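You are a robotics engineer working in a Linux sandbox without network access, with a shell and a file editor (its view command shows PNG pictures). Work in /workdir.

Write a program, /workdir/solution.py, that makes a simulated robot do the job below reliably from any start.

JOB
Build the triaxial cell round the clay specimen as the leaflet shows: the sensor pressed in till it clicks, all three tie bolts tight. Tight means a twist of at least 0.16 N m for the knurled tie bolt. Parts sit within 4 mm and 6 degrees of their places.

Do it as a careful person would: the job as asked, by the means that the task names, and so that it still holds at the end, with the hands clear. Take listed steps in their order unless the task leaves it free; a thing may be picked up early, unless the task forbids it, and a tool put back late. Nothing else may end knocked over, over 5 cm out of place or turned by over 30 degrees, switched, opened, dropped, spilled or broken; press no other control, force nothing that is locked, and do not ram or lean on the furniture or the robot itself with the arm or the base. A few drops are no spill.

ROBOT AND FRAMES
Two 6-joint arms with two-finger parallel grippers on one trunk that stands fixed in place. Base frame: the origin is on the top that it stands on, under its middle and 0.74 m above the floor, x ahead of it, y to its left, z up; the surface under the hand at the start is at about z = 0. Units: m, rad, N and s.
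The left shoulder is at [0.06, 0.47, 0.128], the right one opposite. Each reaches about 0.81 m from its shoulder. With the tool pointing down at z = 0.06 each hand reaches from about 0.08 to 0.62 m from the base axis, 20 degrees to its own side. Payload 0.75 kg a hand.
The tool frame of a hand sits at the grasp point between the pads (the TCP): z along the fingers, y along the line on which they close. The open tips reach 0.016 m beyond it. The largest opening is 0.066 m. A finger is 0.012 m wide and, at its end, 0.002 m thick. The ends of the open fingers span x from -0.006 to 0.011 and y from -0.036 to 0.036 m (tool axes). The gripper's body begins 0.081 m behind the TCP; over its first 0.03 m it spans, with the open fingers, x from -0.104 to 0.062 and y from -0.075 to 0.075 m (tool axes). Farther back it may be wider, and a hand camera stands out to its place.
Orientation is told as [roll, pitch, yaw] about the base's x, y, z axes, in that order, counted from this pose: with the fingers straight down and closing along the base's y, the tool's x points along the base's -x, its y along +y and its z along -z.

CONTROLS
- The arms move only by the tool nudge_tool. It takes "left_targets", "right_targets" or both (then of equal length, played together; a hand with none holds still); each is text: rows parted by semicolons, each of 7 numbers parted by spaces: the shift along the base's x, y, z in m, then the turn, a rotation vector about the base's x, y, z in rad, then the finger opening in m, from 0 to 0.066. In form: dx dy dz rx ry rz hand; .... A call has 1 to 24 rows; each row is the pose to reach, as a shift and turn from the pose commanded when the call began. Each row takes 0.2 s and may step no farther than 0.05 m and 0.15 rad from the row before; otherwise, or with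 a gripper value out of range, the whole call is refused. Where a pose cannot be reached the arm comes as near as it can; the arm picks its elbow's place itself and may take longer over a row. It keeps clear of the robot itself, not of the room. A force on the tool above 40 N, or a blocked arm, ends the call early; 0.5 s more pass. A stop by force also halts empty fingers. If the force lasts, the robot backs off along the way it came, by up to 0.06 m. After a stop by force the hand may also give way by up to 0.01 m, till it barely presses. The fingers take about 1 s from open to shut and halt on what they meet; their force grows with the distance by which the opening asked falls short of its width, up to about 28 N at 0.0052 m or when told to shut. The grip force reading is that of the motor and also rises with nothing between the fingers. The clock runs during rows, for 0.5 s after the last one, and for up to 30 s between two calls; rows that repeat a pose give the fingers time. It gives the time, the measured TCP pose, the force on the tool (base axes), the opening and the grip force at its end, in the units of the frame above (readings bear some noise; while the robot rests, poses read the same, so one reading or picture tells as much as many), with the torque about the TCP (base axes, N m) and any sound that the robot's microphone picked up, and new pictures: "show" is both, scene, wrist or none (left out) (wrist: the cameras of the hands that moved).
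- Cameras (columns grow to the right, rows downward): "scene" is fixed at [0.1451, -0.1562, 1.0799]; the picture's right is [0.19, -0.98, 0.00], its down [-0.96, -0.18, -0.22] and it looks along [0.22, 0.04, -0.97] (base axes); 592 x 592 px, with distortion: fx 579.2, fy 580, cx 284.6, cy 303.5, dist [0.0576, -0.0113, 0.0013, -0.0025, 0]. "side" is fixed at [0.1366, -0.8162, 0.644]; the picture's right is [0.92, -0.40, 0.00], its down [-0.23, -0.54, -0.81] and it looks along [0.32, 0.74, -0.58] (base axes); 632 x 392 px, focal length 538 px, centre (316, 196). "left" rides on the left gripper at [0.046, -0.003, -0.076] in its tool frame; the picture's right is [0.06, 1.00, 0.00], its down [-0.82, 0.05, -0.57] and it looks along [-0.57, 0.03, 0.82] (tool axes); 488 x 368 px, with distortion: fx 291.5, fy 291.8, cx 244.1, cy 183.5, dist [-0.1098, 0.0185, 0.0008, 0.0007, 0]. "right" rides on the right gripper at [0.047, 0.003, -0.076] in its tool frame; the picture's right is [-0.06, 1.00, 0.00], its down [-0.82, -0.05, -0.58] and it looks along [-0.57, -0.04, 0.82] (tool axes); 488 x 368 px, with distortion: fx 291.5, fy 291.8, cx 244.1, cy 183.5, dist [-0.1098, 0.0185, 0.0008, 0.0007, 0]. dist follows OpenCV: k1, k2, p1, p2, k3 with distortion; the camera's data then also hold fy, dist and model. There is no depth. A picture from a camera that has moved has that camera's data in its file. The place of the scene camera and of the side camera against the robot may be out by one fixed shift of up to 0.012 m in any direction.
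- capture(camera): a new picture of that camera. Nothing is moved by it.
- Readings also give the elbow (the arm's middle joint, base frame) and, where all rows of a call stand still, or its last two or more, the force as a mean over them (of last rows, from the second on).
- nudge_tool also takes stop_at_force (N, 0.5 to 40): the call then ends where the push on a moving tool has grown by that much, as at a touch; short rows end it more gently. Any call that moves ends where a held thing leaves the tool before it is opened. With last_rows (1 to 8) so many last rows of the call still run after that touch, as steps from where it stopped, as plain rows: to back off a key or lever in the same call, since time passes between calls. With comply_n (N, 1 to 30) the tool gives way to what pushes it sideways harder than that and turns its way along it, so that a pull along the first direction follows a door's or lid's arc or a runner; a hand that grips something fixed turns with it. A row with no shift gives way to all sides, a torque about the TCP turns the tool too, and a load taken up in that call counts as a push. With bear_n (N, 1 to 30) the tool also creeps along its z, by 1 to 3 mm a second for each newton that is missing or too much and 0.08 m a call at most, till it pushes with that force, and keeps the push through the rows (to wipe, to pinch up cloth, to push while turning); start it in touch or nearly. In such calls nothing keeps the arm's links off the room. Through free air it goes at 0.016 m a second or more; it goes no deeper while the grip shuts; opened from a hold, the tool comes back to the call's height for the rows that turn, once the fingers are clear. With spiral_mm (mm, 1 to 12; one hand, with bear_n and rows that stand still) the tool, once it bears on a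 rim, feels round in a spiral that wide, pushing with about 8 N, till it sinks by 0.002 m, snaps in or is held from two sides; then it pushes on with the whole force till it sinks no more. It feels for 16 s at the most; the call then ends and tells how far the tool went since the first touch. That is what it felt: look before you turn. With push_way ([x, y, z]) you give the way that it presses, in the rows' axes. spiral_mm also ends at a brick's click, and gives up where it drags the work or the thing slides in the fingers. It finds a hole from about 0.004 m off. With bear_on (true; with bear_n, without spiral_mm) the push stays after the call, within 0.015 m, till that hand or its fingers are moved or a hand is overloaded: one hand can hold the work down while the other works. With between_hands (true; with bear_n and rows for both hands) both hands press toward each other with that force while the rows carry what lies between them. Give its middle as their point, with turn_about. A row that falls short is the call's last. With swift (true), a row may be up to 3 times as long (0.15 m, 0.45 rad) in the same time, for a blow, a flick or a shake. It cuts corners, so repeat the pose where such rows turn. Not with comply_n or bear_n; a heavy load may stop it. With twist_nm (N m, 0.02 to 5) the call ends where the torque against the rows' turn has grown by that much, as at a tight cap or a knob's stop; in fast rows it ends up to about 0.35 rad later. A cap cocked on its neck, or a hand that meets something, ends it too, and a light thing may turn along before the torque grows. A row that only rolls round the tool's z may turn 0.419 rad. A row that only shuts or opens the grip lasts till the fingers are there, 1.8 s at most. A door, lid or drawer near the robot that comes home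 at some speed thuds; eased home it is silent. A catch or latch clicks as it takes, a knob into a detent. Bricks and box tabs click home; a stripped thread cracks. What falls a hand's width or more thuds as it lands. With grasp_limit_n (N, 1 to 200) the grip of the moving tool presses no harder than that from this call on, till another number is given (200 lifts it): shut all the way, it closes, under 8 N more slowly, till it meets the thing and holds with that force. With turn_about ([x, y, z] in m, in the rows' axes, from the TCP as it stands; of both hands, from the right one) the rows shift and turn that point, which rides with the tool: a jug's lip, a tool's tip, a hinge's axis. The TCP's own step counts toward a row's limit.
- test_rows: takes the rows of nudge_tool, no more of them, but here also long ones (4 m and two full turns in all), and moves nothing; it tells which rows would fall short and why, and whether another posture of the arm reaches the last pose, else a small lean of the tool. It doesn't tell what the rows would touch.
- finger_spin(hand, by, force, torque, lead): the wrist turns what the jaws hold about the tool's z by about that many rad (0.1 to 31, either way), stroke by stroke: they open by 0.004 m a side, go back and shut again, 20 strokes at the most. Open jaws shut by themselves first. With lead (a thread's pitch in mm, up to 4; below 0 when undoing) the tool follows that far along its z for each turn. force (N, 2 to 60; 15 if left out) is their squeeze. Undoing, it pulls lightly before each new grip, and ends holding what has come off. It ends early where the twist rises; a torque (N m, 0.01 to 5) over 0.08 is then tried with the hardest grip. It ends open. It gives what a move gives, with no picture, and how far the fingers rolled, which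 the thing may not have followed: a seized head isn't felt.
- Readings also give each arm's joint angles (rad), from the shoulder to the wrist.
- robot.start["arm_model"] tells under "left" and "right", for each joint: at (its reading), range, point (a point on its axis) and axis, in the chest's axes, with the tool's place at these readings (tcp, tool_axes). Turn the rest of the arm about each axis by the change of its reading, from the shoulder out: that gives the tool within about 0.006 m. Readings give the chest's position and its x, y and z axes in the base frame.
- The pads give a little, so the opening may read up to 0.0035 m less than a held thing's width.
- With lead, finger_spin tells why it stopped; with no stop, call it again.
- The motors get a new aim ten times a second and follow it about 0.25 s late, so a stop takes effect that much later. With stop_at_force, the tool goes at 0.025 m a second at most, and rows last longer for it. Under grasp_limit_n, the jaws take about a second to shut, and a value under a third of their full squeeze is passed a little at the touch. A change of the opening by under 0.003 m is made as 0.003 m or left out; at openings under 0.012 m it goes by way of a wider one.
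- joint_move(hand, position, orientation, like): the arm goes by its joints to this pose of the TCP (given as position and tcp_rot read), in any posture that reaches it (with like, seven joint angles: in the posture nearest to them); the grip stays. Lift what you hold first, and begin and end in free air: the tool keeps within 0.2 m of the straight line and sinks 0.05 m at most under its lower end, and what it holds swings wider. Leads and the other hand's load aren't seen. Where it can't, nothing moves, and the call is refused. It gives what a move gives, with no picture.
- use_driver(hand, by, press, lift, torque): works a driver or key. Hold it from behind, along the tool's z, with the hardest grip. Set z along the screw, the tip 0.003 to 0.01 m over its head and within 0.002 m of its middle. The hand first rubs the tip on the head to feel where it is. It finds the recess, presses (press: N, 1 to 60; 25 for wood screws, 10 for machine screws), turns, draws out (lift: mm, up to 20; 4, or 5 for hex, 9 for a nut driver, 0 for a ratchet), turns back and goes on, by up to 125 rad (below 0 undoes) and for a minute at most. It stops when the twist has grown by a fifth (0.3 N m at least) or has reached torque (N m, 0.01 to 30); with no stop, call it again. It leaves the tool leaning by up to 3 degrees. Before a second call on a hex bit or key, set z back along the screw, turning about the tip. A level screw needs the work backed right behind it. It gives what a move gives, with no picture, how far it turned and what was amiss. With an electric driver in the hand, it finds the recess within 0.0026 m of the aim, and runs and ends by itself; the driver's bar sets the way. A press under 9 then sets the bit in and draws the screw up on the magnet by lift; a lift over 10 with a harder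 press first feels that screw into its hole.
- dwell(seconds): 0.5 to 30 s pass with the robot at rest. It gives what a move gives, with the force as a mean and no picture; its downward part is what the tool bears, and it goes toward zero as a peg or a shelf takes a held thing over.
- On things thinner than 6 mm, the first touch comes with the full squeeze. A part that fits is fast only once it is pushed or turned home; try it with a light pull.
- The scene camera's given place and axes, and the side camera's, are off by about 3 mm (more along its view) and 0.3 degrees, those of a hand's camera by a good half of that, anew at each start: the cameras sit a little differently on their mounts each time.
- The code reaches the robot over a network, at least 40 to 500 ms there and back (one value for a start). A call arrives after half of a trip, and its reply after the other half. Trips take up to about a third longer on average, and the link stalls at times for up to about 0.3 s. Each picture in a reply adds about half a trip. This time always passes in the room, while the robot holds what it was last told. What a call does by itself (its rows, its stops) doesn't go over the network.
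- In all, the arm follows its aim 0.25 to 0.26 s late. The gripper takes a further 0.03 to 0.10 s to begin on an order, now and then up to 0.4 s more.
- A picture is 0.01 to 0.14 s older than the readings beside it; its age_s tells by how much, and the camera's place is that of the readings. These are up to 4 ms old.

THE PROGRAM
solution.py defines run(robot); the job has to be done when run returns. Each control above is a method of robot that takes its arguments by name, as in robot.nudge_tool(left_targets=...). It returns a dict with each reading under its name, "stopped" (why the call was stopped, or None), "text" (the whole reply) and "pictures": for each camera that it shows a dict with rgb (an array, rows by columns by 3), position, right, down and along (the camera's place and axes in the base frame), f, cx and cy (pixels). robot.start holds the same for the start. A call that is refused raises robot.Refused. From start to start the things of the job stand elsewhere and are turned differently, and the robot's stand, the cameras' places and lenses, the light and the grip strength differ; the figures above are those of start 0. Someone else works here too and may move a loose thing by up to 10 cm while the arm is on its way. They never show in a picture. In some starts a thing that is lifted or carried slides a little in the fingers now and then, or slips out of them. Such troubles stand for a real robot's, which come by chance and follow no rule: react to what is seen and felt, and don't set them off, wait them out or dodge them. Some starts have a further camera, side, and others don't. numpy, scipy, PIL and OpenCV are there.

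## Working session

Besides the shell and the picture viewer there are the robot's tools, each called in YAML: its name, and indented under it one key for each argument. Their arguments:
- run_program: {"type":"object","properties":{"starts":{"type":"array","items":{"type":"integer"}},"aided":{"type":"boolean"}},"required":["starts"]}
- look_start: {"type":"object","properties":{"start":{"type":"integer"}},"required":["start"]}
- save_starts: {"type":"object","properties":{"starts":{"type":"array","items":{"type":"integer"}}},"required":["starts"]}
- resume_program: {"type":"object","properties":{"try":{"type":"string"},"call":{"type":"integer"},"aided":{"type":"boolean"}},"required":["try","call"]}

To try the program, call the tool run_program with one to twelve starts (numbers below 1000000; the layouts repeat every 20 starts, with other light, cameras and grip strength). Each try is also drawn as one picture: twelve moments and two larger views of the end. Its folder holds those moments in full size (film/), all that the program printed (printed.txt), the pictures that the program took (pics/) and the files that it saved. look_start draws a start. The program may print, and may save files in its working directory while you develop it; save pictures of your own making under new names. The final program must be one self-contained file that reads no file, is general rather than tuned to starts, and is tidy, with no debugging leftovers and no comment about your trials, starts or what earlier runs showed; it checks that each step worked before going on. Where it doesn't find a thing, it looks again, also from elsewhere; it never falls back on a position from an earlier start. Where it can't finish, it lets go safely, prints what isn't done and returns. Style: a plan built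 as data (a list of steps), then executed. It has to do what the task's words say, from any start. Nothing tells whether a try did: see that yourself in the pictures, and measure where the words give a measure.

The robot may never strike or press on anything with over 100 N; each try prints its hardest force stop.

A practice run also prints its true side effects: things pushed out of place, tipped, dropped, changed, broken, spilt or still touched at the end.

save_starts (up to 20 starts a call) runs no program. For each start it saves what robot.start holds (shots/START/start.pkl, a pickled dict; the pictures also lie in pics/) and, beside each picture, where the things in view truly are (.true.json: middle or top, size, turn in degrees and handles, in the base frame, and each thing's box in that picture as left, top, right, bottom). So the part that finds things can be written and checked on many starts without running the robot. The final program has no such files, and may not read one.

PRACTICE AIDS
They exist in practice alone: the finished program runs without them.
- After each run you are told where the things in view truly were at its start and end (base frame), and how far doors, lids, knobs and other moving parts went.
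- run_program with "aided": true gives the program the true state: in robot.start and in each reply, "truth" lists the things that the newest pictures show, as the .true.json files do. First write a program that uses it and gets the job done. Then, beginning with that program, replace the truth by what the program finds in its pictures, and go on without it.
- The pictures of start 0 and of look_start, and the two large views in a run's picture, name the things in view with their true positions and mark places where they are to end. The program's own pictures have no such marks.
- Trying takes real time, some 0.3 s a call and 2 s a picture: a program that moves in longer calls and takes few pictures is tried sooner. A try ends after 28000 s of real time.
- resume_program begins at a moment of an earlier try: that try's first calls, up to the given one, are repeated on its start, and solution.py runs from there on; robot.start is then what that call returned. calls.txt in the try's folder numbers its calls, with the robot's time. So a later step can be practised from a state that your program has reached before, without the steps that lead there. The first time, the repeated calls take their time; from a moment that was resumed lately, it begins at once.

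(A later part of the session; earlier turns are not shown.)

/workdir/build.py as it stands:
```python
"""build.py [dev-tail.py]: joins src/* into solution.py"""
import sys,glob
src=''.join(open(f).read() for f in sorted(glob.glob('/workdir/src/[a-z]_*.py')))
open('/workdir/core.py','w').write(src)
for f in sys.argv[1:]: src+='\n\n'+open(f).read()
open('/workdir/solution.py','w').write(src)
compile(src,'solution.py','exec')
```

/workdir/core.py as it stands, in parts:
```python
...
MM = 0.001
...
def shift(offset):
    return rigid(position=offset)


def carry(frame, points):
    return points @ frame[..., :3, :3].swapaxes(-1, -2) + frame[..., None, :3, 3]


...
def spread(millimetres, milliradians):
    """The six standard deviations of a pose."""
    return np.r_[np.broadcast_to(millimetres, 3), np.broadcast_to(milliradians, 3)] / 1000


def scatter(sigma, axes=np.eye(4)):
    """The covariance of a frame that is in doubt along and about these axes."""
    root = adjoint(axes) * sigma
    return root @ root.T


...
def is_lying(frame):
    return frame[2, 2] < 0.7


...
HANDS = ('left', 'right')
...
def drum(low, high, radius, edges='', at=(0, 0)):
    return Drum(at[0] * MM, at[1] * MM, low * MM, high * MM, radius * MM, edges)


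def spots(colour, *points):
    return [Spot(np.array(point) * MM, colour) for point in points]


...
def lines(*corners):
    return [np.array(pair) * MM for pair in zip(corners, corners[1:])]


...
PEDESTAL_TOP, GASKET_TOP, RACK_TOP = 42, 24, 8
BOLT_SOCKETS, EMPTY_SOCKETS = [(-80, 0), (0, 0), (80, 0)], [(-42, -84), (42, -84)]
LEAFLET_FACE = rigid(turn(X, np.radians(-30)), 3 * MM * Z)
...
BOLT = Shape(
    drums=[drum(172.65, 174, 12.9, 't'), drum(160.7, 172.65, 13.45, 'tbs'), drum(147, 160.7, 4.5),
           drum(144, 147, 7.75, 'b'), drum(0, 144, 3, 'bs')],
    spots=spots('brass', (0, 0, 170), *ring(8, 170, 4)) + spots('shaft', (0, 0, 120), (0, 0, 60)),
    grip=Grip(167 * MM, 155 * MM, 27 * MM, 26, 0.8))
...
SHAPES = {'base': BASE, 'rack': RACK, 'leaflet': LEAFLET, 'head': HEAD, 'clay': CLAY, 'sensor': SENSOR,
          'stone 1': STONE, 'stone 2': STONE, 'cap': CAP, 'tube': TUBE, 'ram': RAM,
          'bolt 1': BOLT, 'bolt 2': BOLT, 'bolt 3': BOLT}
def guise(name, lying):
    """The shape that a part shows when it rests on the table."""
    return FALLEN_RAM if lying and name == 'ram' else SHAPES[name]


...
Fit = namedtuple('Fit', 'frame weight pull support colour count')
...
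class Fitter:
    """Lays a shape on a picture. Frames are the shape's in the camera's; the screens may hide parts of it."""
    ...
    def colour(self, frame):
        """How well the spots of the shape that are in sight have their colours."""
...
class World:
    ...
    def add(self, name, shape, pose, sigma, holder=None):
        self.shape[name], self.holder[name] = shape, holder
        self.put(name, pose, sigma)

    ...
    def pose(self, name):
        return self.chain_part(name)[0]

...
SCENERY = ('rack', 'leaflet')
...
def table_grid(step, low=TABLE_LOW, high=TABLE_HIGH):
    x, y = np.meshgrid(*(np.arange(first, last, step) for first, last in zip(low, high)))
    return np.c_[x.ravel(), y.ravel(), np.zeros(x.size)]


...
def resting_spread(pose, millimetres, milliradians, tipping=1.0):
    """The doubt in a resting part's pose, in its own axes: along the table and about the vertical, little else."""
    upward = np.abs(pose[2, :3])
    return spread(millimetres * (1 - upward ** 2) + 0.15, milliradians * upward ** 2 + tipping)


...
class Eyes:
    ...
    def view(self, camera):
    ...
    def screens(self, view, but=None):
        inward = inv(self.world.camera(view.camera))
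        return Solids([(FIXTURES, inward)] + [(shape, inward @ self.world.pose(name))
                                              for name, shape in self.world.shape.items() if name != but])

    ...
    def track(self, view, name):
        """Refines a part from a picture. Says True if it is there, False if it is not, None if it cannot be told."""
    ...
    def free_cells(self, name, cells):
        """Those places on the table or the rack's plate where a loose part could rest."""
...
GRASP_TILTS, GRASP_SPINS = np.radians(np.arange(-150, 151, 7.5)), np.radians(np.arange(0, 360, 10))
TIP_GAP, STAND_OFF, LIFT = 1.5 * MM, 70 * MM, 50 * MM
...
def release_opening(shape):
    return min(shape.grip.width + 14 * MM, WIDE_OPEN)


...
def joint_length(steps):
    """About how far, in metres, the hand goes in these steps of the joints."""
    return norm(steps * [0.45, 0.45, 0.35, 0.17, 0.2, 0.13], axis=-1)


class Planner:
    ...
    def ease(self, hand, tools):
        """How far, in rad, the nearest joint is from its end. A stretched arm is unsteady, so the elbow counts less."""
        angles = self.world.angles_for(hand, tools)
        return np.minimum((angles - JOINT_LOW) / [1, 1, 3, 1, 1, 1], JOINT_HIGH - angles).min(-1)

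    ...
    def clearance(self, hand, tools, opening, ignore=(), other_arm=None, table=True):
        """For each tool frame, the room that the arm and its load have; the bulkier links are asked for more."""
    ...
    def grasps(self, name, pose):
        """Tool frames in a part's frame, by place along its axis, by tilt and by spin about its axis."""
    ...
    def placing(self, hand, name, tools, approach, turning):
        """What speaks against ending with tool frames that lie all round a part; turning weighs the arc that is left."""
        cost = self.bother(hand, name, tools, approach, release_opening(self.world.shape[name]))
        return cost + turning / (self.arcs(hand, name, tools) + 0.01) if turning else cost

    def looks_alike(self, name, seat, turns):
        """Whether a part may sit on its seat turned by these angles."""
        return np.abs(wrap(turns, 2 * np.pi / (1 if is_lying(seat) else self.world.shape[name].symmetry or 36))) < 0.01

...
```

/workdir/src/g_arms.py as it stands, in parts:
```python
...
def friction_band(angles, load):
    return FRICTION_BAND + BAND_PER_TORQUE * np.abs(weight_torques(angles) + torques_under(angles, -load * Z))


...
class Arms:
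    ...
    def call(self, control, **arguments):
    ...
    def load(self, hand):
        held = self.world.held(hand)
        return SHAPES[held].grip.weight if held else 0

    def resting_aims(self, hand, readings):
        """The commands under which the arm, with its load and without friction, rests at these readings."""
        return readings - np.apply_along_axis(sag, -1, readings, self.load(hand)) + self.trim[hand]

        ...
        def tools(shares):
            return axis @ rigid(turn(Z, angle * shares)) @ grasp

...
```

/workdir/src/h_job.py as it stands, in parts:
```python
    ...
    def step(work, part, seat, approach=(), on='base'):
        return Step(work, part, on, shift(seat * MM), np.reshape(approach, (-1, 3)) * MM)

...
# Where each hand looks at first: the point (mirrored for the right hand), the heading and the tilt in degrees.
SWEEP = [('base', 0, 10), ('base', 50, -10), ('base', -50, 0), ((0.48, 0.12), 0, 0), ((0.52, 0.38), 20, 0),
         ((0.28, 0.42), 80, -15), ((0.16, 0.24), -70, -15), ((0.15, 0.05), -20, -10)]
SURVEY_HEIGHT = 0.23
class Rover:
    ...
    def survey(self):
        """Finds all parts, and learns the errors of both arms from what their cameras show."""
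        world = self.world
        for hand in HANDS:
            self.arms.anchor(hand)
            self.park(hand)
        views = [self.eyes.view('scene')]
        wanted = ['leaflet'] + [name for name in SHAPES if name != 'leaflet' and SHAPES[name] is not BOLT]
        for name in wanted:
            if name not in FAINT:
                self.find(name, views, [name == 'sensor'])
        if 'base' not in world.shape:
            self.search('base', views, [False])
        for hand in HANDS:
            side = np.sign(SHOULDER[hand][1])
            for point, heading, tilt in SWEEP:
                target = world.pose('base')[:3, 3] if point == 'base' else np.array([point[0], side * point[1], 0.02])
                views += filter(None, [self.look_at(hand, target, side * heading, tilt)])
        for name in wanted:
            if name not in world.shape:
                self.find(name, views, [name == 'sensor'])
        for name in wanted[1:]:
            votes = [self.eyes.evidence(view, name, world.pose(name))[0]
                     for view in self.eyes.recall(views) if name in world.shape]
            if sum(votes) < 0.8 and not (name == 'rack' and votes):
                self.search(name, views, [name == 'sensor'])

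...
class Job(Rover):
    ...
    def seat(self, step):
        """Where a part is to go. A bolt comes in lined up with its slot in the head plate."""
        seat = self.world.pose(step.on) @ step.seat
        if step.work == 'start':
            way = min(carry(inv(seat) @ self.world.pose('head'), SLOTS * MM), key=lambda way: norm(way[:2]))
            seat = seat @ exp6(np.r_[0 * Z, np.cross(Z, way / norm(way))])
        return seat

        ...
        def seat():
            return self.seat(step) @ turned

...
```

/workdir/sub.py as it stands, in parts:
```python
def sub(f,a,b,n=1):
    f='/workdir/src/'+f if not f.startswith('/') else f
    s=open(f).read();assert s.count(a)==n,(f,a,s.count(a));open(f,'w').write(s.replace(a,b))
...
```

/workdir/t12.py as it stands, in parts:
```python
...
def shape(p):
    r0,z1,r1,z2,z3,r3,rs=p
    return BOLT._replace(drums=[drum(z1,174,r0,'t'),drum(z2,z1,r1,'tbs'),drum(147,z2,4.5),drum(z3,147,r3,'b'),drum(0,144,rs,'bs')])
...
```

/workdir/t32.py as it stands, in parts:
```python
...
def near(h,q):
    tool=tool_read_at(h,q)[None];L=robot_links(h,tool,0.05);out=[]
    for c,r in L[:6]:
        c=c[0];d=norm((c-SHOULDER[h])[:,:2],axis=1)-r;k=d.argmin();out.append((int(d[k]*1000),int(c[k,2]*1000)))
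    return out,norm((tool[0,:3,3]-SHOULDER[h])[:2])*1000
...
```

```bash
cd /workdir && cat src/f_planner.py
```

```text
# ---------------------------------------------------------------- choosing poses and ways

BODY_MARGIN, ARM_MARGIN, WAY_MARGIN = 5 * MM, 12 * MM, 20 * MM
LINE_OF_SIGHT = np.array([0, -0.15, 1]) / np.hypot(0.15, 1)
GRASP_TILTS, GRASP_SPINS = np.radians(np.arange(-150, 151, 7.5)), np.radians(np.arange(0, 360, 10))
TIP_GAP, STAND_OFF, LIFT = 1.5 * MM, 70 * MM, 50 * MM
Choice = namedtuple('Choice', 'cost hand grasp width opening')


def release_opening(shape):
    return min(shape.grip.width + 14 * MM, WIDE_OPEN)


def sweep(arc):
    """Turns about z all along a clockwise arc, from its end back to its start."""
    return rigid(turn(Z, np.linspace(-arc, 0, int(arc / 0.25) + 2)))


def joint_length(steps):
    """About how far, in metres, the hand goes in these steps of the joints."""
    return norm(steps * [0.45, 0.45, 0.35, 0.17, 0.2, 0.13], axis=-1)


class Planner:
    """Tells which poses an arm can take, and finds ways between them."""

    def __init__(self, world):
        self.world = world
        self.tried = {hand: [] for hand in HANDS}       # a second attempt is better made with another grasp

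    def ease(self, hand, tools):
        """How far, in rad, the nearest joint is from its end. A stretched arm is unsteady, so the elbow counts less."""
        angles = self.world.angles_for(hand, tools)
        return np.minimum((angles - JOINT_LOW) / [1, 1, 3, 1, 1, 1], JOINT_HIGH - angles).min(-1)

    def balls(self, hand, tools=None):
        """An arm and its load as centres and radii, where it is or at these tool frames."""
        world, load = self.world, self.world.held(hand)
        tools = world.tool(hand)[None] if tools is None else tools
        links = robot_links(hand, tools, world.opening[hand])
        if load:
            points = carry(tools @ world.value[load], skin(world.shape[load]))
            links.append((points, np.zeros(points.shape[1])))
        return (np.vstack([centres.reshape(-1, 3) for centres, _ in links]),
                np.concatenate([np.tile(radii, len(tools)) for _, radii in links]))

    def clearance(self, hand, tools, opening, ignore=(), other_arm=None, table=True):
        """For each tool frame, the room that the arm and its load have; the bulkier links are asked for more."""
        world, load = self.world, self.world.held(hand)
        solids, links = world.solids(ignore), robot_links(hand, tools, opening)
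        margins = [0, 0] + [BODY_MARGIN] * len(HAND_BALLS) + [ARM_MARGIN] * 2
        if load and load not in ignore:
            links.append((carry(tools @ world.value[load], skin(world.shape[load])), 0))
            margins.append(0)
        room = np.full(tools.shape[:-2], 0.06)
        for (centres, radii), margin in zip(links, margins):
            distance = solids.distance(centres)
            if table or margin:
                distance = np.minimum(distance, centres[..., 2])
            if other_arm:
                apart = (cdist(centres.reshape(-1, 3), other_arm[0]) - other_arm[1]).min(1)
                distance = np.minimum(distance, apart.reshape(distance.shape) - ARM_MARGIN)
            room = np.minimum(room, (distance - radii).min(-1) - margin)
        return room

    def stops(self, hand, end, room):
        """Joint angles for one end of a way, followed by those of places with room above and beside it."""
        angle, radius, height, heading, tilt, roll = to_polar(hand, end)
        tools = from_polar(hand, [
            (angle + aside / radius, max(radius - pull, 0.2), height + rise, heading, tilt * share, roll * share)
            for rise in (0.02, 0.07, 0.12, 0.18, 0.25, 0.32) for pull in (-0.06, 0, 0.07, 0.16, 0.26)
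            for aside, share in ((0, 1), (0, 0.4), (-0.08, 1), (0.08, 1))])
        tools = tools[self.ease(hand, tools) > 0.06]
        return self.world.angles_for(hand, np.vstack([end[None], tools[room(tools) > WAY_MARGIN]]))

    def route(self, hand, goal, margin=WAY_MARGIN):
        """A short one of many ways up, across and down that keeps clear, as joint angles row by row."""
        world, other_arm = self.world, self.balls(OTHER[hand])
        ends = np.array([world.tool(hand), goal])

        def room(tools):
            return self.clearance(hand, tools, world.opening[hand], other_arm=other_arm)

        @cache
        def is_clear(start, end):
            angles = np.linspace(start, end, int(joint_length(np.subtract(end, start)) / 0.015) + 2)
            near_ends = end_room[:, None] + 0.2 * joint_length(angles - np.array([[first[0]], [last[0]]]))
            return (room(world.tools_at(hand, angles)) >= np.minimum(near_ends.min(0), margin)).all()

        end_room = room(ends) - 1.5 * MM
        if end_room[1] < 0 or self.ease(hand, goal) < 0:
            raise Trouble(f'the {hand} arm cannot be where it is needed')
        first, last = (self.stops(hand, end, room) for end in ends)
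        lengths = joint_length(first - first[0])[:, None] + joint_length(first[:, None] - last) + joint_length(last - last[0])
        ranks = np.unique(np.geomspace(1, lengths.size, 700).astype(int)) - 1
        for index in np.argsort(lengths, axis=None)[ranks]:
            corners = [tuple(angles) for angles in (first[0], first[index // len(last)], last[index % len(last)], last[0])]
            if is_clear(*corners[:2]) and is_clear(*corners[2:]) and is_clear(*corners[1:3]):
                return self.paced(hand, np.array(corners))
        raise Trouble(f'the {hand} arm has no clear way')

    def paced(self, hand, corners):
        """Rows along a way: short ones at its corners and where there is little room, since the arm trails behind."""
        marks = np.r_[0, np.cumsum(joint_length(np.diff(corners, axis=0)) + 1e-9)]
        along = np.linspace(0, marks[-1], int(marks[-1] / 0.008) + 2)

        def angles_at(places):
            return np.transpose([np.interp(places, marks, joint) for joint in corners.T])

        room = self.clearance(hand, self.world.tools_at(hand, angles_at(along)), self.world.opening[hand])
        steps = np.clip(np.minimum(0.65 * room, np.sqrt(0.02 * np.abs(along[:, None] - marks).min(1))), 0.008, 0.04)
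        rows = np.r_[0, np.cumsum(2 * np.diff(along) / (steps[1:] + steps[:-1]))]
        return angles_at(np.interp(np.linspace(0, rows[-1], int(rows[-1]) + 2)[1:], rows, along))

    def viewpoints(self, hand, target, distances, lowest=0.0):
        """Tool frames in reach from which the hand's camera looks at a point."""
        headings, tilts, distances = (grid.ravel() for grid in np.meshgrid(
            np.radians(np.arange(0, 360, 15)), np.radians(np.arange(-30, 41, 10)), distances))
        eye, axes = self.world.value[hand, 'lens'], attitude(headings, tilts)
        sights = eye[:3, 3] + distances[:, None] * (eye[:3, :3] @ LINE_OF_SIGHT)
        tools = rigid(axes, target - np.einsum('nij,nj->ni', axes, sights))
        radius = norm((tools[:, :3, 3] - SHOULDER[hand])[:, :2], axis=1)
        return tools[(self.ease(hand, tools) > 0.1) & (tools[:, 2, 3] > lowest) & (radius > 0.2)]

    def first_clear(self, hand, tools, costs, other_arm, room=WAY_MARGIN + 5 * MM):
        """The cheapest of these tool frames that has room."""
        order = np.argsort(costs)
        for batch in np.array_split(order, len(order) // 20 + 1):
            clear = self.clearance(hand, tools[batch], WIDE_OPEN, other_arm=other_arm) > room if len(batch) else []
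            if np.any(clear):
                return tools[batch[clear][0]]
        raise Trouble(f'the {hand} hand has no place to look from')

    def grasps(self, name, pose):
        """Tool frames in a part's frame, by place along its axis, by tilt and by spin about its axis."""
        grip = self.world.shape[name].grip
        if is_lying(pose):
            tilts, spins = GRASP_TILTS, GRASP_SPINS + bearing(pose[2])
            heights = np.array([[grip.height]] + [[height] for height, _ in grip.others])
        else:
            tilts, spins = GRASP_TILTS[np.abs(GRASP_TILTS) < 1.4], GRASP_SPINS
            lowest = grip.floor + TIP_GAP + 6.2 * MM * (np.cos(tilts) + np.abs(np.sin(tilts)))
            heights = np.maximum(grip.height, lowest)[None]
        return rigid(attitude(spins, tilts[:, None]), heights[..., None, None] * Z) @ shift(-PAD * Z)

    def bother(self, hand, name, tools, offsets, opening):
        """What speaks against gripping a part with these tool frames, backing off from there and moving by the offsets."""
        stages = np.array([tools, tools @ shift(-0.035 * Z), tools @ shift(-STAND_OFF * Z)] + [shift(way) @ tools for way in offsets])
        ease = self.ease(hand, stages).min(0)
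        cost = np.full(ease.shape, np.inf)
        able = (ease > 0.02) & (np.abs(tools[..., 2, 1]) < 0.12) & (tools[..., 2, 2] < -0.2)
        if able.any():
            room = self.clearance(hand, stages[:, able], opening, ignore=[name], table=False).min(0)
            polars = to_polar(hand, tools[able])
            cost[able] = np.where(room > 2 * MM, 0, np.inf) + 3 * np.exp(-room / 0.007) + 2 * np.exp(-ease[able] / 0.08) \
                + polars[:, 4] ** 2 + 0.03 * polars[:, 3] ** 2
            for tried in self.tried[hand]:
                cost[able] += 3 * np.exp(-(((tools[able] - tried) * [1.4, 1.4, 1.4, 30]) ** 2).sum((1, 2)))
        return cost

    def can_turn(self, hand, name, tools):
        able = (self.ease(hand, tools) > 0.06) & (tools[..., 2, 2] < -0.5)
        if able.any():
            able[able] = self.clearance(hand, tools[able], release_opening(self.world.shape[name]), [name], table=False) > 2.5 * MM
        return able

    def arcs(self, hand, name, tools):
        """For tool frames all round an upright part, through how many rad the hand can turn it clockwise."""
        able = self.can_turn(hand, name, tools)
        reached = np.cumprod([np.roll(able, k, axis=-1) for k in range(len(GRASP_SPINS))], axis=0)
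        return GRASP_SPINS[1] * reached[1:].sum(0)

    def swing(self, hand, name, axis, grasp, most):
        """Through how many rad the arm can take a grasp clockwise round an axis."""
        tools = axis @ rigid(turn(Z, -np.arange(0.05, most, 0.05))) @ grasp
        return 0.05 * np.cumprod(self.can_turn(hand, name, tools)).sum()

    def placing(self, hand, name, tools, approach, turning):
        """What speaks against ending with tool frames that lie all round a part; turning weighs the arc that is left."""
        cost = self.bother(hand, name, tools, approach, release_opening(self.world.shape[name]))
        return cost + turning / (self.arcs(hand, name, tools) + 0.01) if turning else cost

    def looks_alike(self, name, seat, turns):
        """Whether a part may sit on its seat turned by these angles."""
        return np.abs(wrap(turns, 2 * np.pi / (1 if is_lying(seat) else self.world.shape[name].symmetry or 36))) < 0.01

    def endings(self, name, pose, seat, approach, turning=0):
        """For each hand and each grasp of a part, the least that speaks against ending with it on a seat."""
        tools, allowed = seat @ self.grasps(name, pose), self.looks_alike(name, seat, GRASP_SPINS - GRASP_SPINS[:, None])
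        return {hand: np.where(allowed, self.placing(hand, name, tools, approach, turning)[..., None, :], np.inf).min(-1)
                for hand in HANDS}

    def choose(self, name, pose, endings=None):
        """The best hand, grasp and opening to take a part from a pose. The usual place and a wide opening are liked best."""
        grip, choices = self.world.shape[name].grip, []
        widths = [grip.width] + [width for _, width in grip.others]
        for place, (grasps, width) in enumerate(zip(self.grasps(name, pose), widths)):
            for hand, (narrow, spare) in itertools.product(HANDS, enumerate((22 * MM, 11 * MM))):
                opening = min(width + spare, WIDE_OPEN)
                costs = self.bother(hand, name, pose @ grasps, [LIFT * Z], opening) + narrow + 0.5 * place
                costs += endings[hand][place] if endings else 0
                choices.append(Choice(costs.min(), hand, grasps.reshape(-1, 4, 4)[costs.argmin()], width, opening))
        return min(choices, key=lambda choice: choice.cost)

    def best_turn(self, name, seat, approach, turning):
        """How best to turn a held part about its axis on its seat."""
        tools = seat @ rigid(turn(Z, GRASP_SPINS)) @ inv(self.world.value[name])
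        costs = self.placing(self.world.holder[name], name, tools, approach, turning)
        costs[~self.looks_alike(name, seat, GRASP_SPINS)] = np.inf
        if costs.min() == np.inf:
            raise Trouble(f'the {name} cannot be set down the way it is held')
        return rigid(turn(Z, GRASP_SPINS[costs.argmin()]))

    def choose_for_turning(self, name, seat):
        """The best hand and first grasp for strokes round a part while it sinks to its seat, and their arc."""
        shape, poses = self.world.shape[name], (self.world.pose(name), seat)
        grasps = self.grasps(name, seat)[0]
        costs = np.array([np.maximum(*(self.placing(hand, name, pose @ grasps, [], 4) for pose in poses)) for hand in HANDS])
        if costs.min() == np.inf:
            raise Trouble(f'no hand can turn the {name}')
        side, tilt, spin = np.unravel_index(costs.argmin(), costs.shape)
        choice = Choice(costs.min(), HANDS[side], grasps[tilt, spin], shape.grip.width, release_opening(shape))
        return choice, min(self.swing(choice.hand, name, pose, choice.grasp, 6) for pose in poses)

    def stopover(self, name, endings):
        """A grasp and a place on the table such that a part put down there can be taken on to its seat."""
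        pose, best = self.world.pose(name), (np.inf, None, None)
        least = self.choose(name, pose).cost
        places = table_grid(0.04, (0.12, -0.4), (0.5, 0.4))
        room = self.world.solids([name]).distance(places + 0.02 * Z, 0.15)
        reach = np.max([norm(places - SHOULDER[hand] * (X + Y), axis=1) for hand in HANDS], axis=0)
        rest = np.eye(4)
        if is_lying(pose):
            rest = lying_frame(self.world.shape[name])
            rest = rest @ rigid(turn(Z, bearing(rest[2]) - bearing(pose[2])))
        for place in places[np.argsort(0.2 * reach - room)[:45:3]]:
            for heading in np.radians(np.arange(0, 360, 45) if is_lying(pose) else [0]):
                spot = rigid(turn(Z, heading), place) @ rest
                onward = self.choose(name, spot, endings)
                if least + onward.cost < best[0]:
                    first = self.choose(name, pose, self.endings(name, pose, spot, [LIFT * Z]))
                    best = min(best, (first.cost + onward.cost, first, spot), key=lambda option: option[0])
            if best[0] < least + 4 or least == np.inf:
                break
        if best[0] == np.inf:
            raise Trouble(f'no hand can bring the {name} to its place')
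        return best[1:]
```

```bash
cd /workdir && awk 'length>120 {print FILENAME":"FNR": "length": "$0}' src/*.py; cat v/sim_*.txt | cut -c1-300
```

```text
src/b_shapes.py:96: 125:     drums=[drum(RACK_TOP, 48, 9, 't', at) for at in BOLT_SOCKETS] + [drum(RACK_TOP, 34, 10, '', at) for at in EMPTY_SOCKETS],
src/b_shapes.py:99: 122:     spots=spots('brass', (0, 0, 182), (-80, 0, 182), (80, 0, 182), (-87, 0, 182), (87, 0, 182), (0, 8, 182), (0, -8, 182))
src/b_shapes.py:104: 128:     lines=[carry(LEAFLET_FACE, line) for line in lines((-210, 0, 0), (210, 0, 0), (210, 0, 297), (-210, 0, 297), (-210, 0, 0))],
src/b_shapes.py:108: 123:         + [('-paper', x, z) for x in (-225, 225) for z in (30, 150, 270)] + [('-paper', x, -15) for x in (-150, 0, 150)])],
src/c_view.py:234: 121:         soften = inv(np.eye(6) + weight @ scatter(np.repeat([bias, bias / edges.points.std(0).max()], 3), shift(middle)))
src/c_view.py:236: 126:         return Fit(frame, soften @ weight, soften @ (pull - told @ step)[:6], on_edge.mean(), self.colour(frame), len(pixels))
src/e_eyes.py:10: 127: CREEP, GIVE, SLIDE = spread([0.2, 0.05, 0.2], [1, 1.5, 1]), spread([0.3, 0.15, 0.3], [8, 12, 8]), spread([4, 0, 4], [0, 70, 0])
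src/e_eyes.py:135: 121:         view.seen = {name: self.track(view, name) for name in SHAPES if name in self.world.shape and name not in SCENERY}
src/e_eyes.py:163: 127:         cells = self.free_cells(name, table_grid(step) if near is None else table_grid(step, near[:2] - 0.14, near[:2] + 0.14))
src/e_eyes.py:200: 123:         fit = Fitter(view, guise(name, is_lying(pose)), self.screens(view, name)).fit(inv(eye) @ pose, np.diag(doubt ** 2))
src/e_eyes.py:223: 124:         self.world.add(name, guise(name, is_lying(pose)), pose, resting_spread(pose, 12 if len(views) == 1 else 4, turning))
src/f_planner.py:96: 126:         lengths = joint_length(first - first[0])[:, None] + joint_length(first[:, None] - last) + joint_length(last - last[0])
src/f_planner.py:99: 123:             corners = [tuple(angles) for angles in (first[0], first[index // len(last)], last[index % len(last)], last[0])]
src/f_planner.py:149: 123:         """What speaks against gripping a part with these tool frames, backing off from there and moving by the offsets."""
src/f_planner.py:150: 134:         stages = np.array([tools, tools @ shift(-0.035 * Z), tools @ shift(-STAND_OFF * Z)] + [shift(way) @ tools for way in offsets])
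src/f_planner.py:157: 122:             cost[able] = np.where(room > 2 * MM, 0, np.inf) + 3 * np.exp(-room / 0.007) + 2 * np.exp(-ease[able] / 0.08) \
src/f_planner.py:166: 131:             able[able] = self.clearance(hand, tools[able], release_opening(self.world.shape[name]), [name], table=False) > 2.5 * MM
src/f_planner.py:181: 121:         """What speaks against ending with tool frames that lie all round a part; turning weighs the arc that is left."""
src/f_planner.py:191: 121:         tools, allowed = seat @ self.grasps(name, pose), self.looks_alike(name, seat, GRASP_SPINS - GRASP_SPINS[:, None])
src/f_planner.py:192: 121:         return {hand: np.where(allowed, self.placing(hand, name, tools, approach, turning)[..., None, :], np.inf).min(-1)
src/f_planner.py:196: 125:         """The best hand, grasp and opening to take a part from a pose. The usual place and a wide opening are liked best."""
src/f_planner.py:220: 125:         costs = np.array([np.maximum(*(self.placing(hand, name, pose @ grasps, [], 4) for pose in poses)) for hand in HANDS])
src/g_arms.py:97: 123:         """Tells an arm to stay where it is, so that its command is known: at first, after a stop and after a wide miss."""
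src/g_arms.py:101: 122:             self.call('joint_move', hand=hand, position=list(frame[:3, 3]), like=list(self.reply[f'{hand}_joint angles']),
src/g_arms.py:109: 123:             rows = [np.r_[frame[:3, 3] - origin[:3, 3], log6(frame @ inv(origin))[3:], self.jaws[hand]] for frame in chunk]
src/g_arms.py:139: 121:         rest, push = self.resting_aims(hand, path), way * [friction_band(angles, self.load(hand)) for angles in readings]
src/h_job.py:221: 122:         """Whether a held part is fast in its seat: the sensor once it has clicked, a bolt if it stays at a light pull."""
src/h_job.py:439: 124:         world.add(step.part, BOLT, shift(step.seat[:3, 3] * (X + Y) + height * Z), spread([0.3, 0.3, 2], [2, 2, 0]), 'base')
```

```bash
cd /workdir && cp core.py old/core_before_wrap.py && python3 - <<'E'
from sub import sub
import re
b='b_shapes.py'
sub(b,"""for at in BOLT_SOCKETS] + [drum(RACK_TOP, 34, 10, '', at)""","""for at in BOLT_SOCKETS]
    + [drum(RACK_TOP, 34, 10, '', at)""")
sub(b,"""spots('brass', (0, 0, 182), (-80, 0, 182), (80, 0, 182), (-87, 0, 182), (87, 0, 182), (0, 8, 182), (0, -8, 182))""",
 """spots('brass', *[(x, 0, 182) for x in (0, -80, 80, -87, 87)], (0, 8, 182), (0, -8, 182))""")
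sub(b,"""    lines=[carry(LEAFLET_FACE, line) for line in lines((-210""","""    lines=[carry(LEAFLET_FACE, line)
           for line in lines((-210""")
sub(b,"""for z in (30, 150, 270)] + [('-paper', x, -15)""","""for z in (30, 150, 270)]
        + [('-paper', x, -15)""")
c='c_view.py'
sub(c,"""        soften = inv(np.eye(6) + weight @ scatter(np.repeat([bias, bias / edges.points.std(0).max()], 3), shift(middle)))
""","""        common = scatter(np.repeat([bias, bias / edges.points.std(0).max()], 3), shift(middle))
        soften = inv(np.eye(6) + weight @ common)
""")
sub(c,"""        return Fit(frame, soften @ weight, soften @ (pull - told @ step)[:6], on_edge.mean(), self.colour(frame), len(pixels))
""","""        pull = soften @ (pull - told @ step)[:6]
        return Fit(frame, soften @ weight, pull, on_edge.mean(), self.colour(frame), len(pixels))
""")
e='e_eyes.py'
sub(e,"""CREEP, GIVE, SLIDE = spread([0.2, 0.05, 0.2], [1, 1.5, 1]), spread([0.3, 0.15, 0.3], [8, 12, 8]), spread([4, 0, 4], [0, 70, 0])
""","""CREEP = spread([0.2, 0.05, 0.2], [1, 1.5, 1])
GIVE = spread([0.3, 0.15, 0.3], [8, 12, 8])
SLIDE = spread([4, 0, 4], [0, 70, 0])
""")
sub(e,"""        view.seen = {name: self.track(view, name) for name in SHAPES if name in self.world.shape and name not in SCENERY}
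""","""        known = [name for name in SHAPES if name in self.world.shape and name not in SCENERY]
        view.seen = {name: self.track(view, name) for name in known}
""")
sub(e,"""        cells = self.free_cells(name, table_grid(step) if near is None else table_grid(step, near[:2] - 0.14, near[:2] + 0.14))
""","""        cells = table_grid(step) if near is None else table_grid(step, near[:2] - 0.14, near[:2] + 0.14)
        cells = self.free_cells(name, cells)
""")
sub(e,"""        fit = Fitter(view, guise(name, is_lying(pose)), self.screens(view, name)).fit(inv(eye) @ pose, np.diag(doubt ** 2))
""","""        fitter = Fitter(view, guise(name, is_lying(pose)), self.screens(view, name))
        fit = fitter.fit(inv(eye) @ pose, np.diag(doubt ** 2))
""")
sub(e,"""        self.world.add(name, guise(name, is_lying(pose)), pose, resting_spread(pose, 12 if len(views) == 1 else 4, turning))
""","""        doubt = resting_spread(pose, 12 if len(views) == 1 else 4, turning)
        self.world.add(name, guise(name, is_lying(pose)), pose, doubt)
""")
f='f_planner.py'
sub(f,"""        lengths = joint_length(first - first[0])[:, None] + joint_length(first[:, None] - last) + joint_length(last - last[0])
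""","""        lengths = (joint_length(first - first[0])[:, None] + joint_length(first[:, None] - last)
                   + joint_length(last - last[0]))
""")
sub(f,"""            corners = [tuple(angles) for angles in (first[0], first[index // len(last)], last[index % len(last)], last[0])]
""","""            up, down = divmod(index, len(last))
            corners = [tuple(angles) for angles in (first[0], first[up], last[down], last[0])]
""")
sub(f,'''"""What speaks against gripping a part with these tool frames, backing off from there and moving by the offsets."""''','''"""What speaks against gripping a part with these tool frames, backing off and moving by the offsets."""''')
sub(f,"""tools @ shift(-STAND_OFF * Z)] + [shift(way) @ tools for way in offsets])""","""tools @ shift(-STAND_OFF * Z)]
                          + [shift(way) @ tools for way in offsets])""")
sub(f,"""            cost[able] = np.where(room > 2 * MM, 0, np.inf) + 3 * np.exp(-room / 0.007) + 2 * np.exp(-ease[able] / 0.08) \\
                + polars[:, 4] ** 2 + 0.03 * polars[:, 3] ** 2
""","""            cost[able] = (np.where(room > 2 * MM, 0, np.inf) + 3 * np.exp(-room / 0.007)
                          + 2 * np.exp(-ease[able] / 0.08) + polars[:, 4] ** 2 + 0.03 * polars[:, 3] ** 2)
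""")
sub(f,"""            able[able] = self.clearance(hand, tools[able], release_opening(self.world.shape[name]), [name], table=False) > 2.5 * MM
""","""            opening = release_opening(self.world.shape[name])
            able[able] = self.clearance(hand, tools[able], opening, [name], table=False) > 2.5 * MM
""")
sub(f,'''"""What speaks against ending with tool frames that lie all round a part; turning weighs the arc that is left."""''','''"""What speaks against ending with tool frames all round a part; turning weighs the arc that is left."""''')
sub(f,"""        tools, allowed = seat @ self.grasps(name, pose), self.looks_alike(name, seat, GRASP_SPINS - GRASP_SPINS[:, None])
        return {hand: np.where(allowed, self.placing(hand, name, tools, approach, turning)[..., None, :], np.inf).min(-1)
                for hand in HANDS}
""","""        tools = seat @ self.grasps(name, pose)
        allowed = self.looks_alike(name, seat, GRASP_SPINS - GRASP_SPINS[:, None])
        costs = {hand: self.placing(hand, name, tools, approach, turning) for hand in HANDS}
        return {hand: np.where(allowed, cost[..., None, :], np.inf).min(-1) for hand, cost in costs.items()}
""")
sub(f,'''"""The best hand, grasp and opening to take a part from a pose. The usual place and a wide opening are liked best."""''','''"""The best hand, grasp and opening to take a part with. The usual place and a wide opening are liked best."""''')
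sub(f,"""[], 4) for pose in poses)) for hand in HANDS])""","""[], 4) for pose in poses))
                          for hand in HANDS])""")
g='g_arms.py'
sub(g,'''"""Tells an arm to stay where it is, so that its command is known: at first, after a stop and after a wide miss."""''','''"""Tells an arm to stay where it is, so that its command is known: at first, after a stop or a wide miss."""''')
sub(g,"""            self.call('joint_move', hand=hand, position=list(frame[:3, 3]), like=list(self.reply[f'{hand}_joint angles']),
""","""            self.call('joint_move', hand=hand, like=list(self.reply[f'{hand}_joint angles']),
                      position=list(frame[:3, 3]),
""")
sub(g,"""self.jaws[hand]] for frame in chunk]""","""self.jaws[hand]]
                    for frame in chunk]""")
sub(g,"""        rest, push = self.resting_aims(hand, path), way * [friction_band(angles, self.load(hand)) for angles in readings]
""","""        rest = self.resting_aims(hand, path)
        push = way * [friction_band(angles, self.load(hand)) for angles in readings]
""")
h='h_job.py'
sub(h,'''"""Whether a held part is fast in its seat: the sensor once it has clicked, a bolt if it stays at a light pull."""''','''"""Whether a held part is fast in its seat: the sensor once it has clicked, a bolt if it stays at a pull."""''')
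sub(h,"""        world.add(step.part, BOLT, shift(step.seat[:3, 3] * (X + Y) + height * Z), spread([0.3, 0.3, 2], [2, 2, 0]), 'base')
""","""        on_axis = shift(step.seat[:3, 3] * (X + Y) + height * Z)
        world.add(step.part, BOLT, on_axis, spread([0.3, 0.3, 2], [2, 2, 0]), 'base')
""")
t=open('src/h_job.py').read()
t=t.replace("""SWEEP = [('base', 0, 10), ('base', 50, -10), ('base', -50, 0), ((0.48, 0.12), 0, 0), ((0.52, 0.38), 20, 0),
         ((0.28""","""SURVEY = [('base', 0, 10), ('base', 50, -10), ('base', -50, 0), ((0.48, 0.12), 0, 0), ((0.52, 0.38), 20, 0),
          ((0.28""").replace("in SWEEP:","in SURVEY:")
open('src/h_job.py','w').write(t)
E
python3 build.py; awk 'length>120' solution.py | wc -l; grep -n SWEEP *.py tails/*.py | grep -v "^old" | head -5; python3 -m pyflakes solution.py 2>&1 | head; cat v/sim_*.txt | cut -c1-300; grep -n "open(\|pickle\|import" solution.py
```

```text
0
tails/sweep.py:1:SWEEP = [('base', 0, 10), ('base', 50, -10), ('base', -50, 0), ((0.46, 0.12), 0, 10), ((0.45, 0.34), 20, 0),
tails/sweep.py:19:            for target, heading, tilt in SWEEP:
python3.13: No module named pyflakes
0 cpu33 rows1840s bend0.38 |se R1.7/o45/t-30 |st R1.4/o57/t7 |cl L2.0/o57/t45 |st R1.3/o57/t15 |ca L3.8/o57/t45 |tu R1.5/o66/t38 |he L2.8/o50/t52 |bo R1.4/o49/t15 arc2.5 |bo R2.7/o49/t30 arc1.6 |bo R1.9/o49/t23 arc2.5 |bo R1.9/o41/t7 arc3.5 |bo R3.4/o41/t30 arc1.6 |bo R2.4/o41/t30 arc2.7 |ra R1.0/o4
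7 cpu39 rows1867s bend0.47 |se L2.0/o45/t37 |st L1.3/o57/t15 |cl L0.4/o57/t15 |st R1.5/o57/t15 |ca L2.3/o57/t-38 |tu L1.2/o66/t30 |he L0.9/o50/t22 |bo R2.5/o49/t30 arc2.2 |bo R2.5/o49/t30 arc1.9 |bo R1.4/o49/t8 arc2.5 |bo R2.8/o41/t38 arc2.5 |bo R2.9/o41/t38 arc2.1 |bo R1.5/o41/t-8 arc5.8 |ra R0.9/o
7:import itertools
8:from collections import Counter, namedtuple
9:from contextlib import suppress
10:from functools import cache, cached_property
12:import cv2
13:import numpy as np
14:from numpy.linalg import inv, norm
15:from scipy.spatial.distance import cdist
16:from scipy.spatial.transform import Rotation
```

```bash
cd /workdir && (python3 sim.py 4 > v/s4.txt 2>&1 & python3 sim.py 12 > v/s12.txt 2>&1 & wait); cut -c1-420 v/s4.txt v/s12.txt v/sim_*.txt; python3 build.py; cmp core.py solution.py && tail -15 solution.py
```

```text
4 cpu56 rows1452s bend0.48 |se R2.0/o45/t-22 |st R1.6/o57/t15 |cl L0.9/o57/t30 |st R1.4/o57/t-0 |ca R2.0/o57/t-22 |tu R1.0/o66/t22 |he L1.7/o50/t37 |bo R2.1/o49/t22 arc2.5 |bo R1.4/o49/t15 arc2.5 |bo R1.0/o49/t-7 arc2.5 |bo R2.7/o41/t15 arc2.6 |bo R1.9/o41/t7 arc3.6 |bo R1.3/o41/t-8 arc5.8 |ra R1.0/o42/t22
12 cpu63 rows1518s bend0.46 |se R2.7/o45/t-15 |st R1.3/o57/t15 |cl R0.3/o57/t15 |st L1.8/o57/t30 |ca R1.1/o57/t7 |tu L1.7/o66/t37 |he L1.3/o50/t30 |bo R2.1/o49/t22 arc2.5 |bo R1.5/o49/t15 arc2.5 |bo R1.0/o49/t7 arc2.5 |bo R2.7/o41/t22 arc2.7 |bo R2.0/o41/t7 arc3.2 |bo R1.3/o41/t-8 arc5.7 |ra R0.7/o42/t15
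0 cpu33 rows1840s bend0.38 |se R1.7/o45/t-30 |st R1.4/o57/t7 |cl L2.0/o57/t45 |st R1.3/o57/t15 |ca L3.8/o57/t45 |tu R1.5/o66/t38 |he L2.8/o50/t52 |bo R1.4/o49/t15 arc2.5 |bo R2.7/o49/t30 arc1.6 |bo R1.9/o49/t23 arc2.5 |bo R1.9/o41/t7 arc3.5 |bo R3.4/o41/t30 arc1.6 |bo R2.4/o41/t30 arc2.7 |ra R1.0/o42/t22
2 cpu47 rows1993s bend0.49 |se R1.7/o45/t-37 |st R1.2/o57/t7 |cl R0.3/o57/t15 |st R1.3/o57/t15 |ca R1.8/o57/t30 |tu L2.3/o66/t52 |he L1.8/o50/t45 |bo R3.5/o49/t38 arc1.5 |bo R2.4/o49/t30 arc1.9 |bo R1.7/o49/t22 arc2.5 |bo R4.3/o41/t38 arc1.9 |bo R2.9/o41/t30 arc2.1 |bo R2.3/o41/t22 arc2.5 |ra R1.2/o42/t30
7 cpu39 rows1867s bend0.47 |se L2.0/o45/t37 |st L1.3/o57/t15 |cl L0.4/o57/t15 |st R1.5/o57/t15 |ca L2.3/o57/t-38 |tu L1.2/o66/t30 |he L0.9/o50/t22 |bo R2.5/o49/t30 arc2.2 |bo R2.5/o49/t30 arc1.9 |bo R1.4/o49/t8 arc2.5 |bo R2.8/o41/t38 arc2.5 |bo R2.9/o41/t38 arc2.1 |bo R1.5/o41/t-8 arc5.8 |ra R0.9/o42/t22
9 cpu65 rows1693s bend0.43 |se R1.9/o45/t-22 |st R1.3/o57/t15 |cl L1.0/o57/t30 |st R1.3/o57/t8 |ca R1.2/o57/t8 |tu L2.2/o66/t45 |he L1.8/o50/t37 |bo R2.5/o49/t30 arc2.5 |bo R1.8/o49/t22 arc2.4 |bo R1.0/o49/t7 arc2.5 |bo R2.9/o41/t30 arc2.5 |bo R2.3/o41/t22 arc2.4 |bo R1.3/o41/t-8 arc5.8 |ra R0.8/o42/t22
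            self.recover(step, put_back=True)
        return False


def run(robot):
    job, steps = Job(robot), plan()
    try:
        job.survey()
        while steps and job.carry_out(steps[0]):
            steps.pop(0)
        for hand in HANDS:
            job.park(hand)
    except Trouble as trouble:
        print(trouble)
    print('Not done: ' + ', '.join(f'{step.work} {step.part}' for step in steps) if steps else 'The cell is built.')
```

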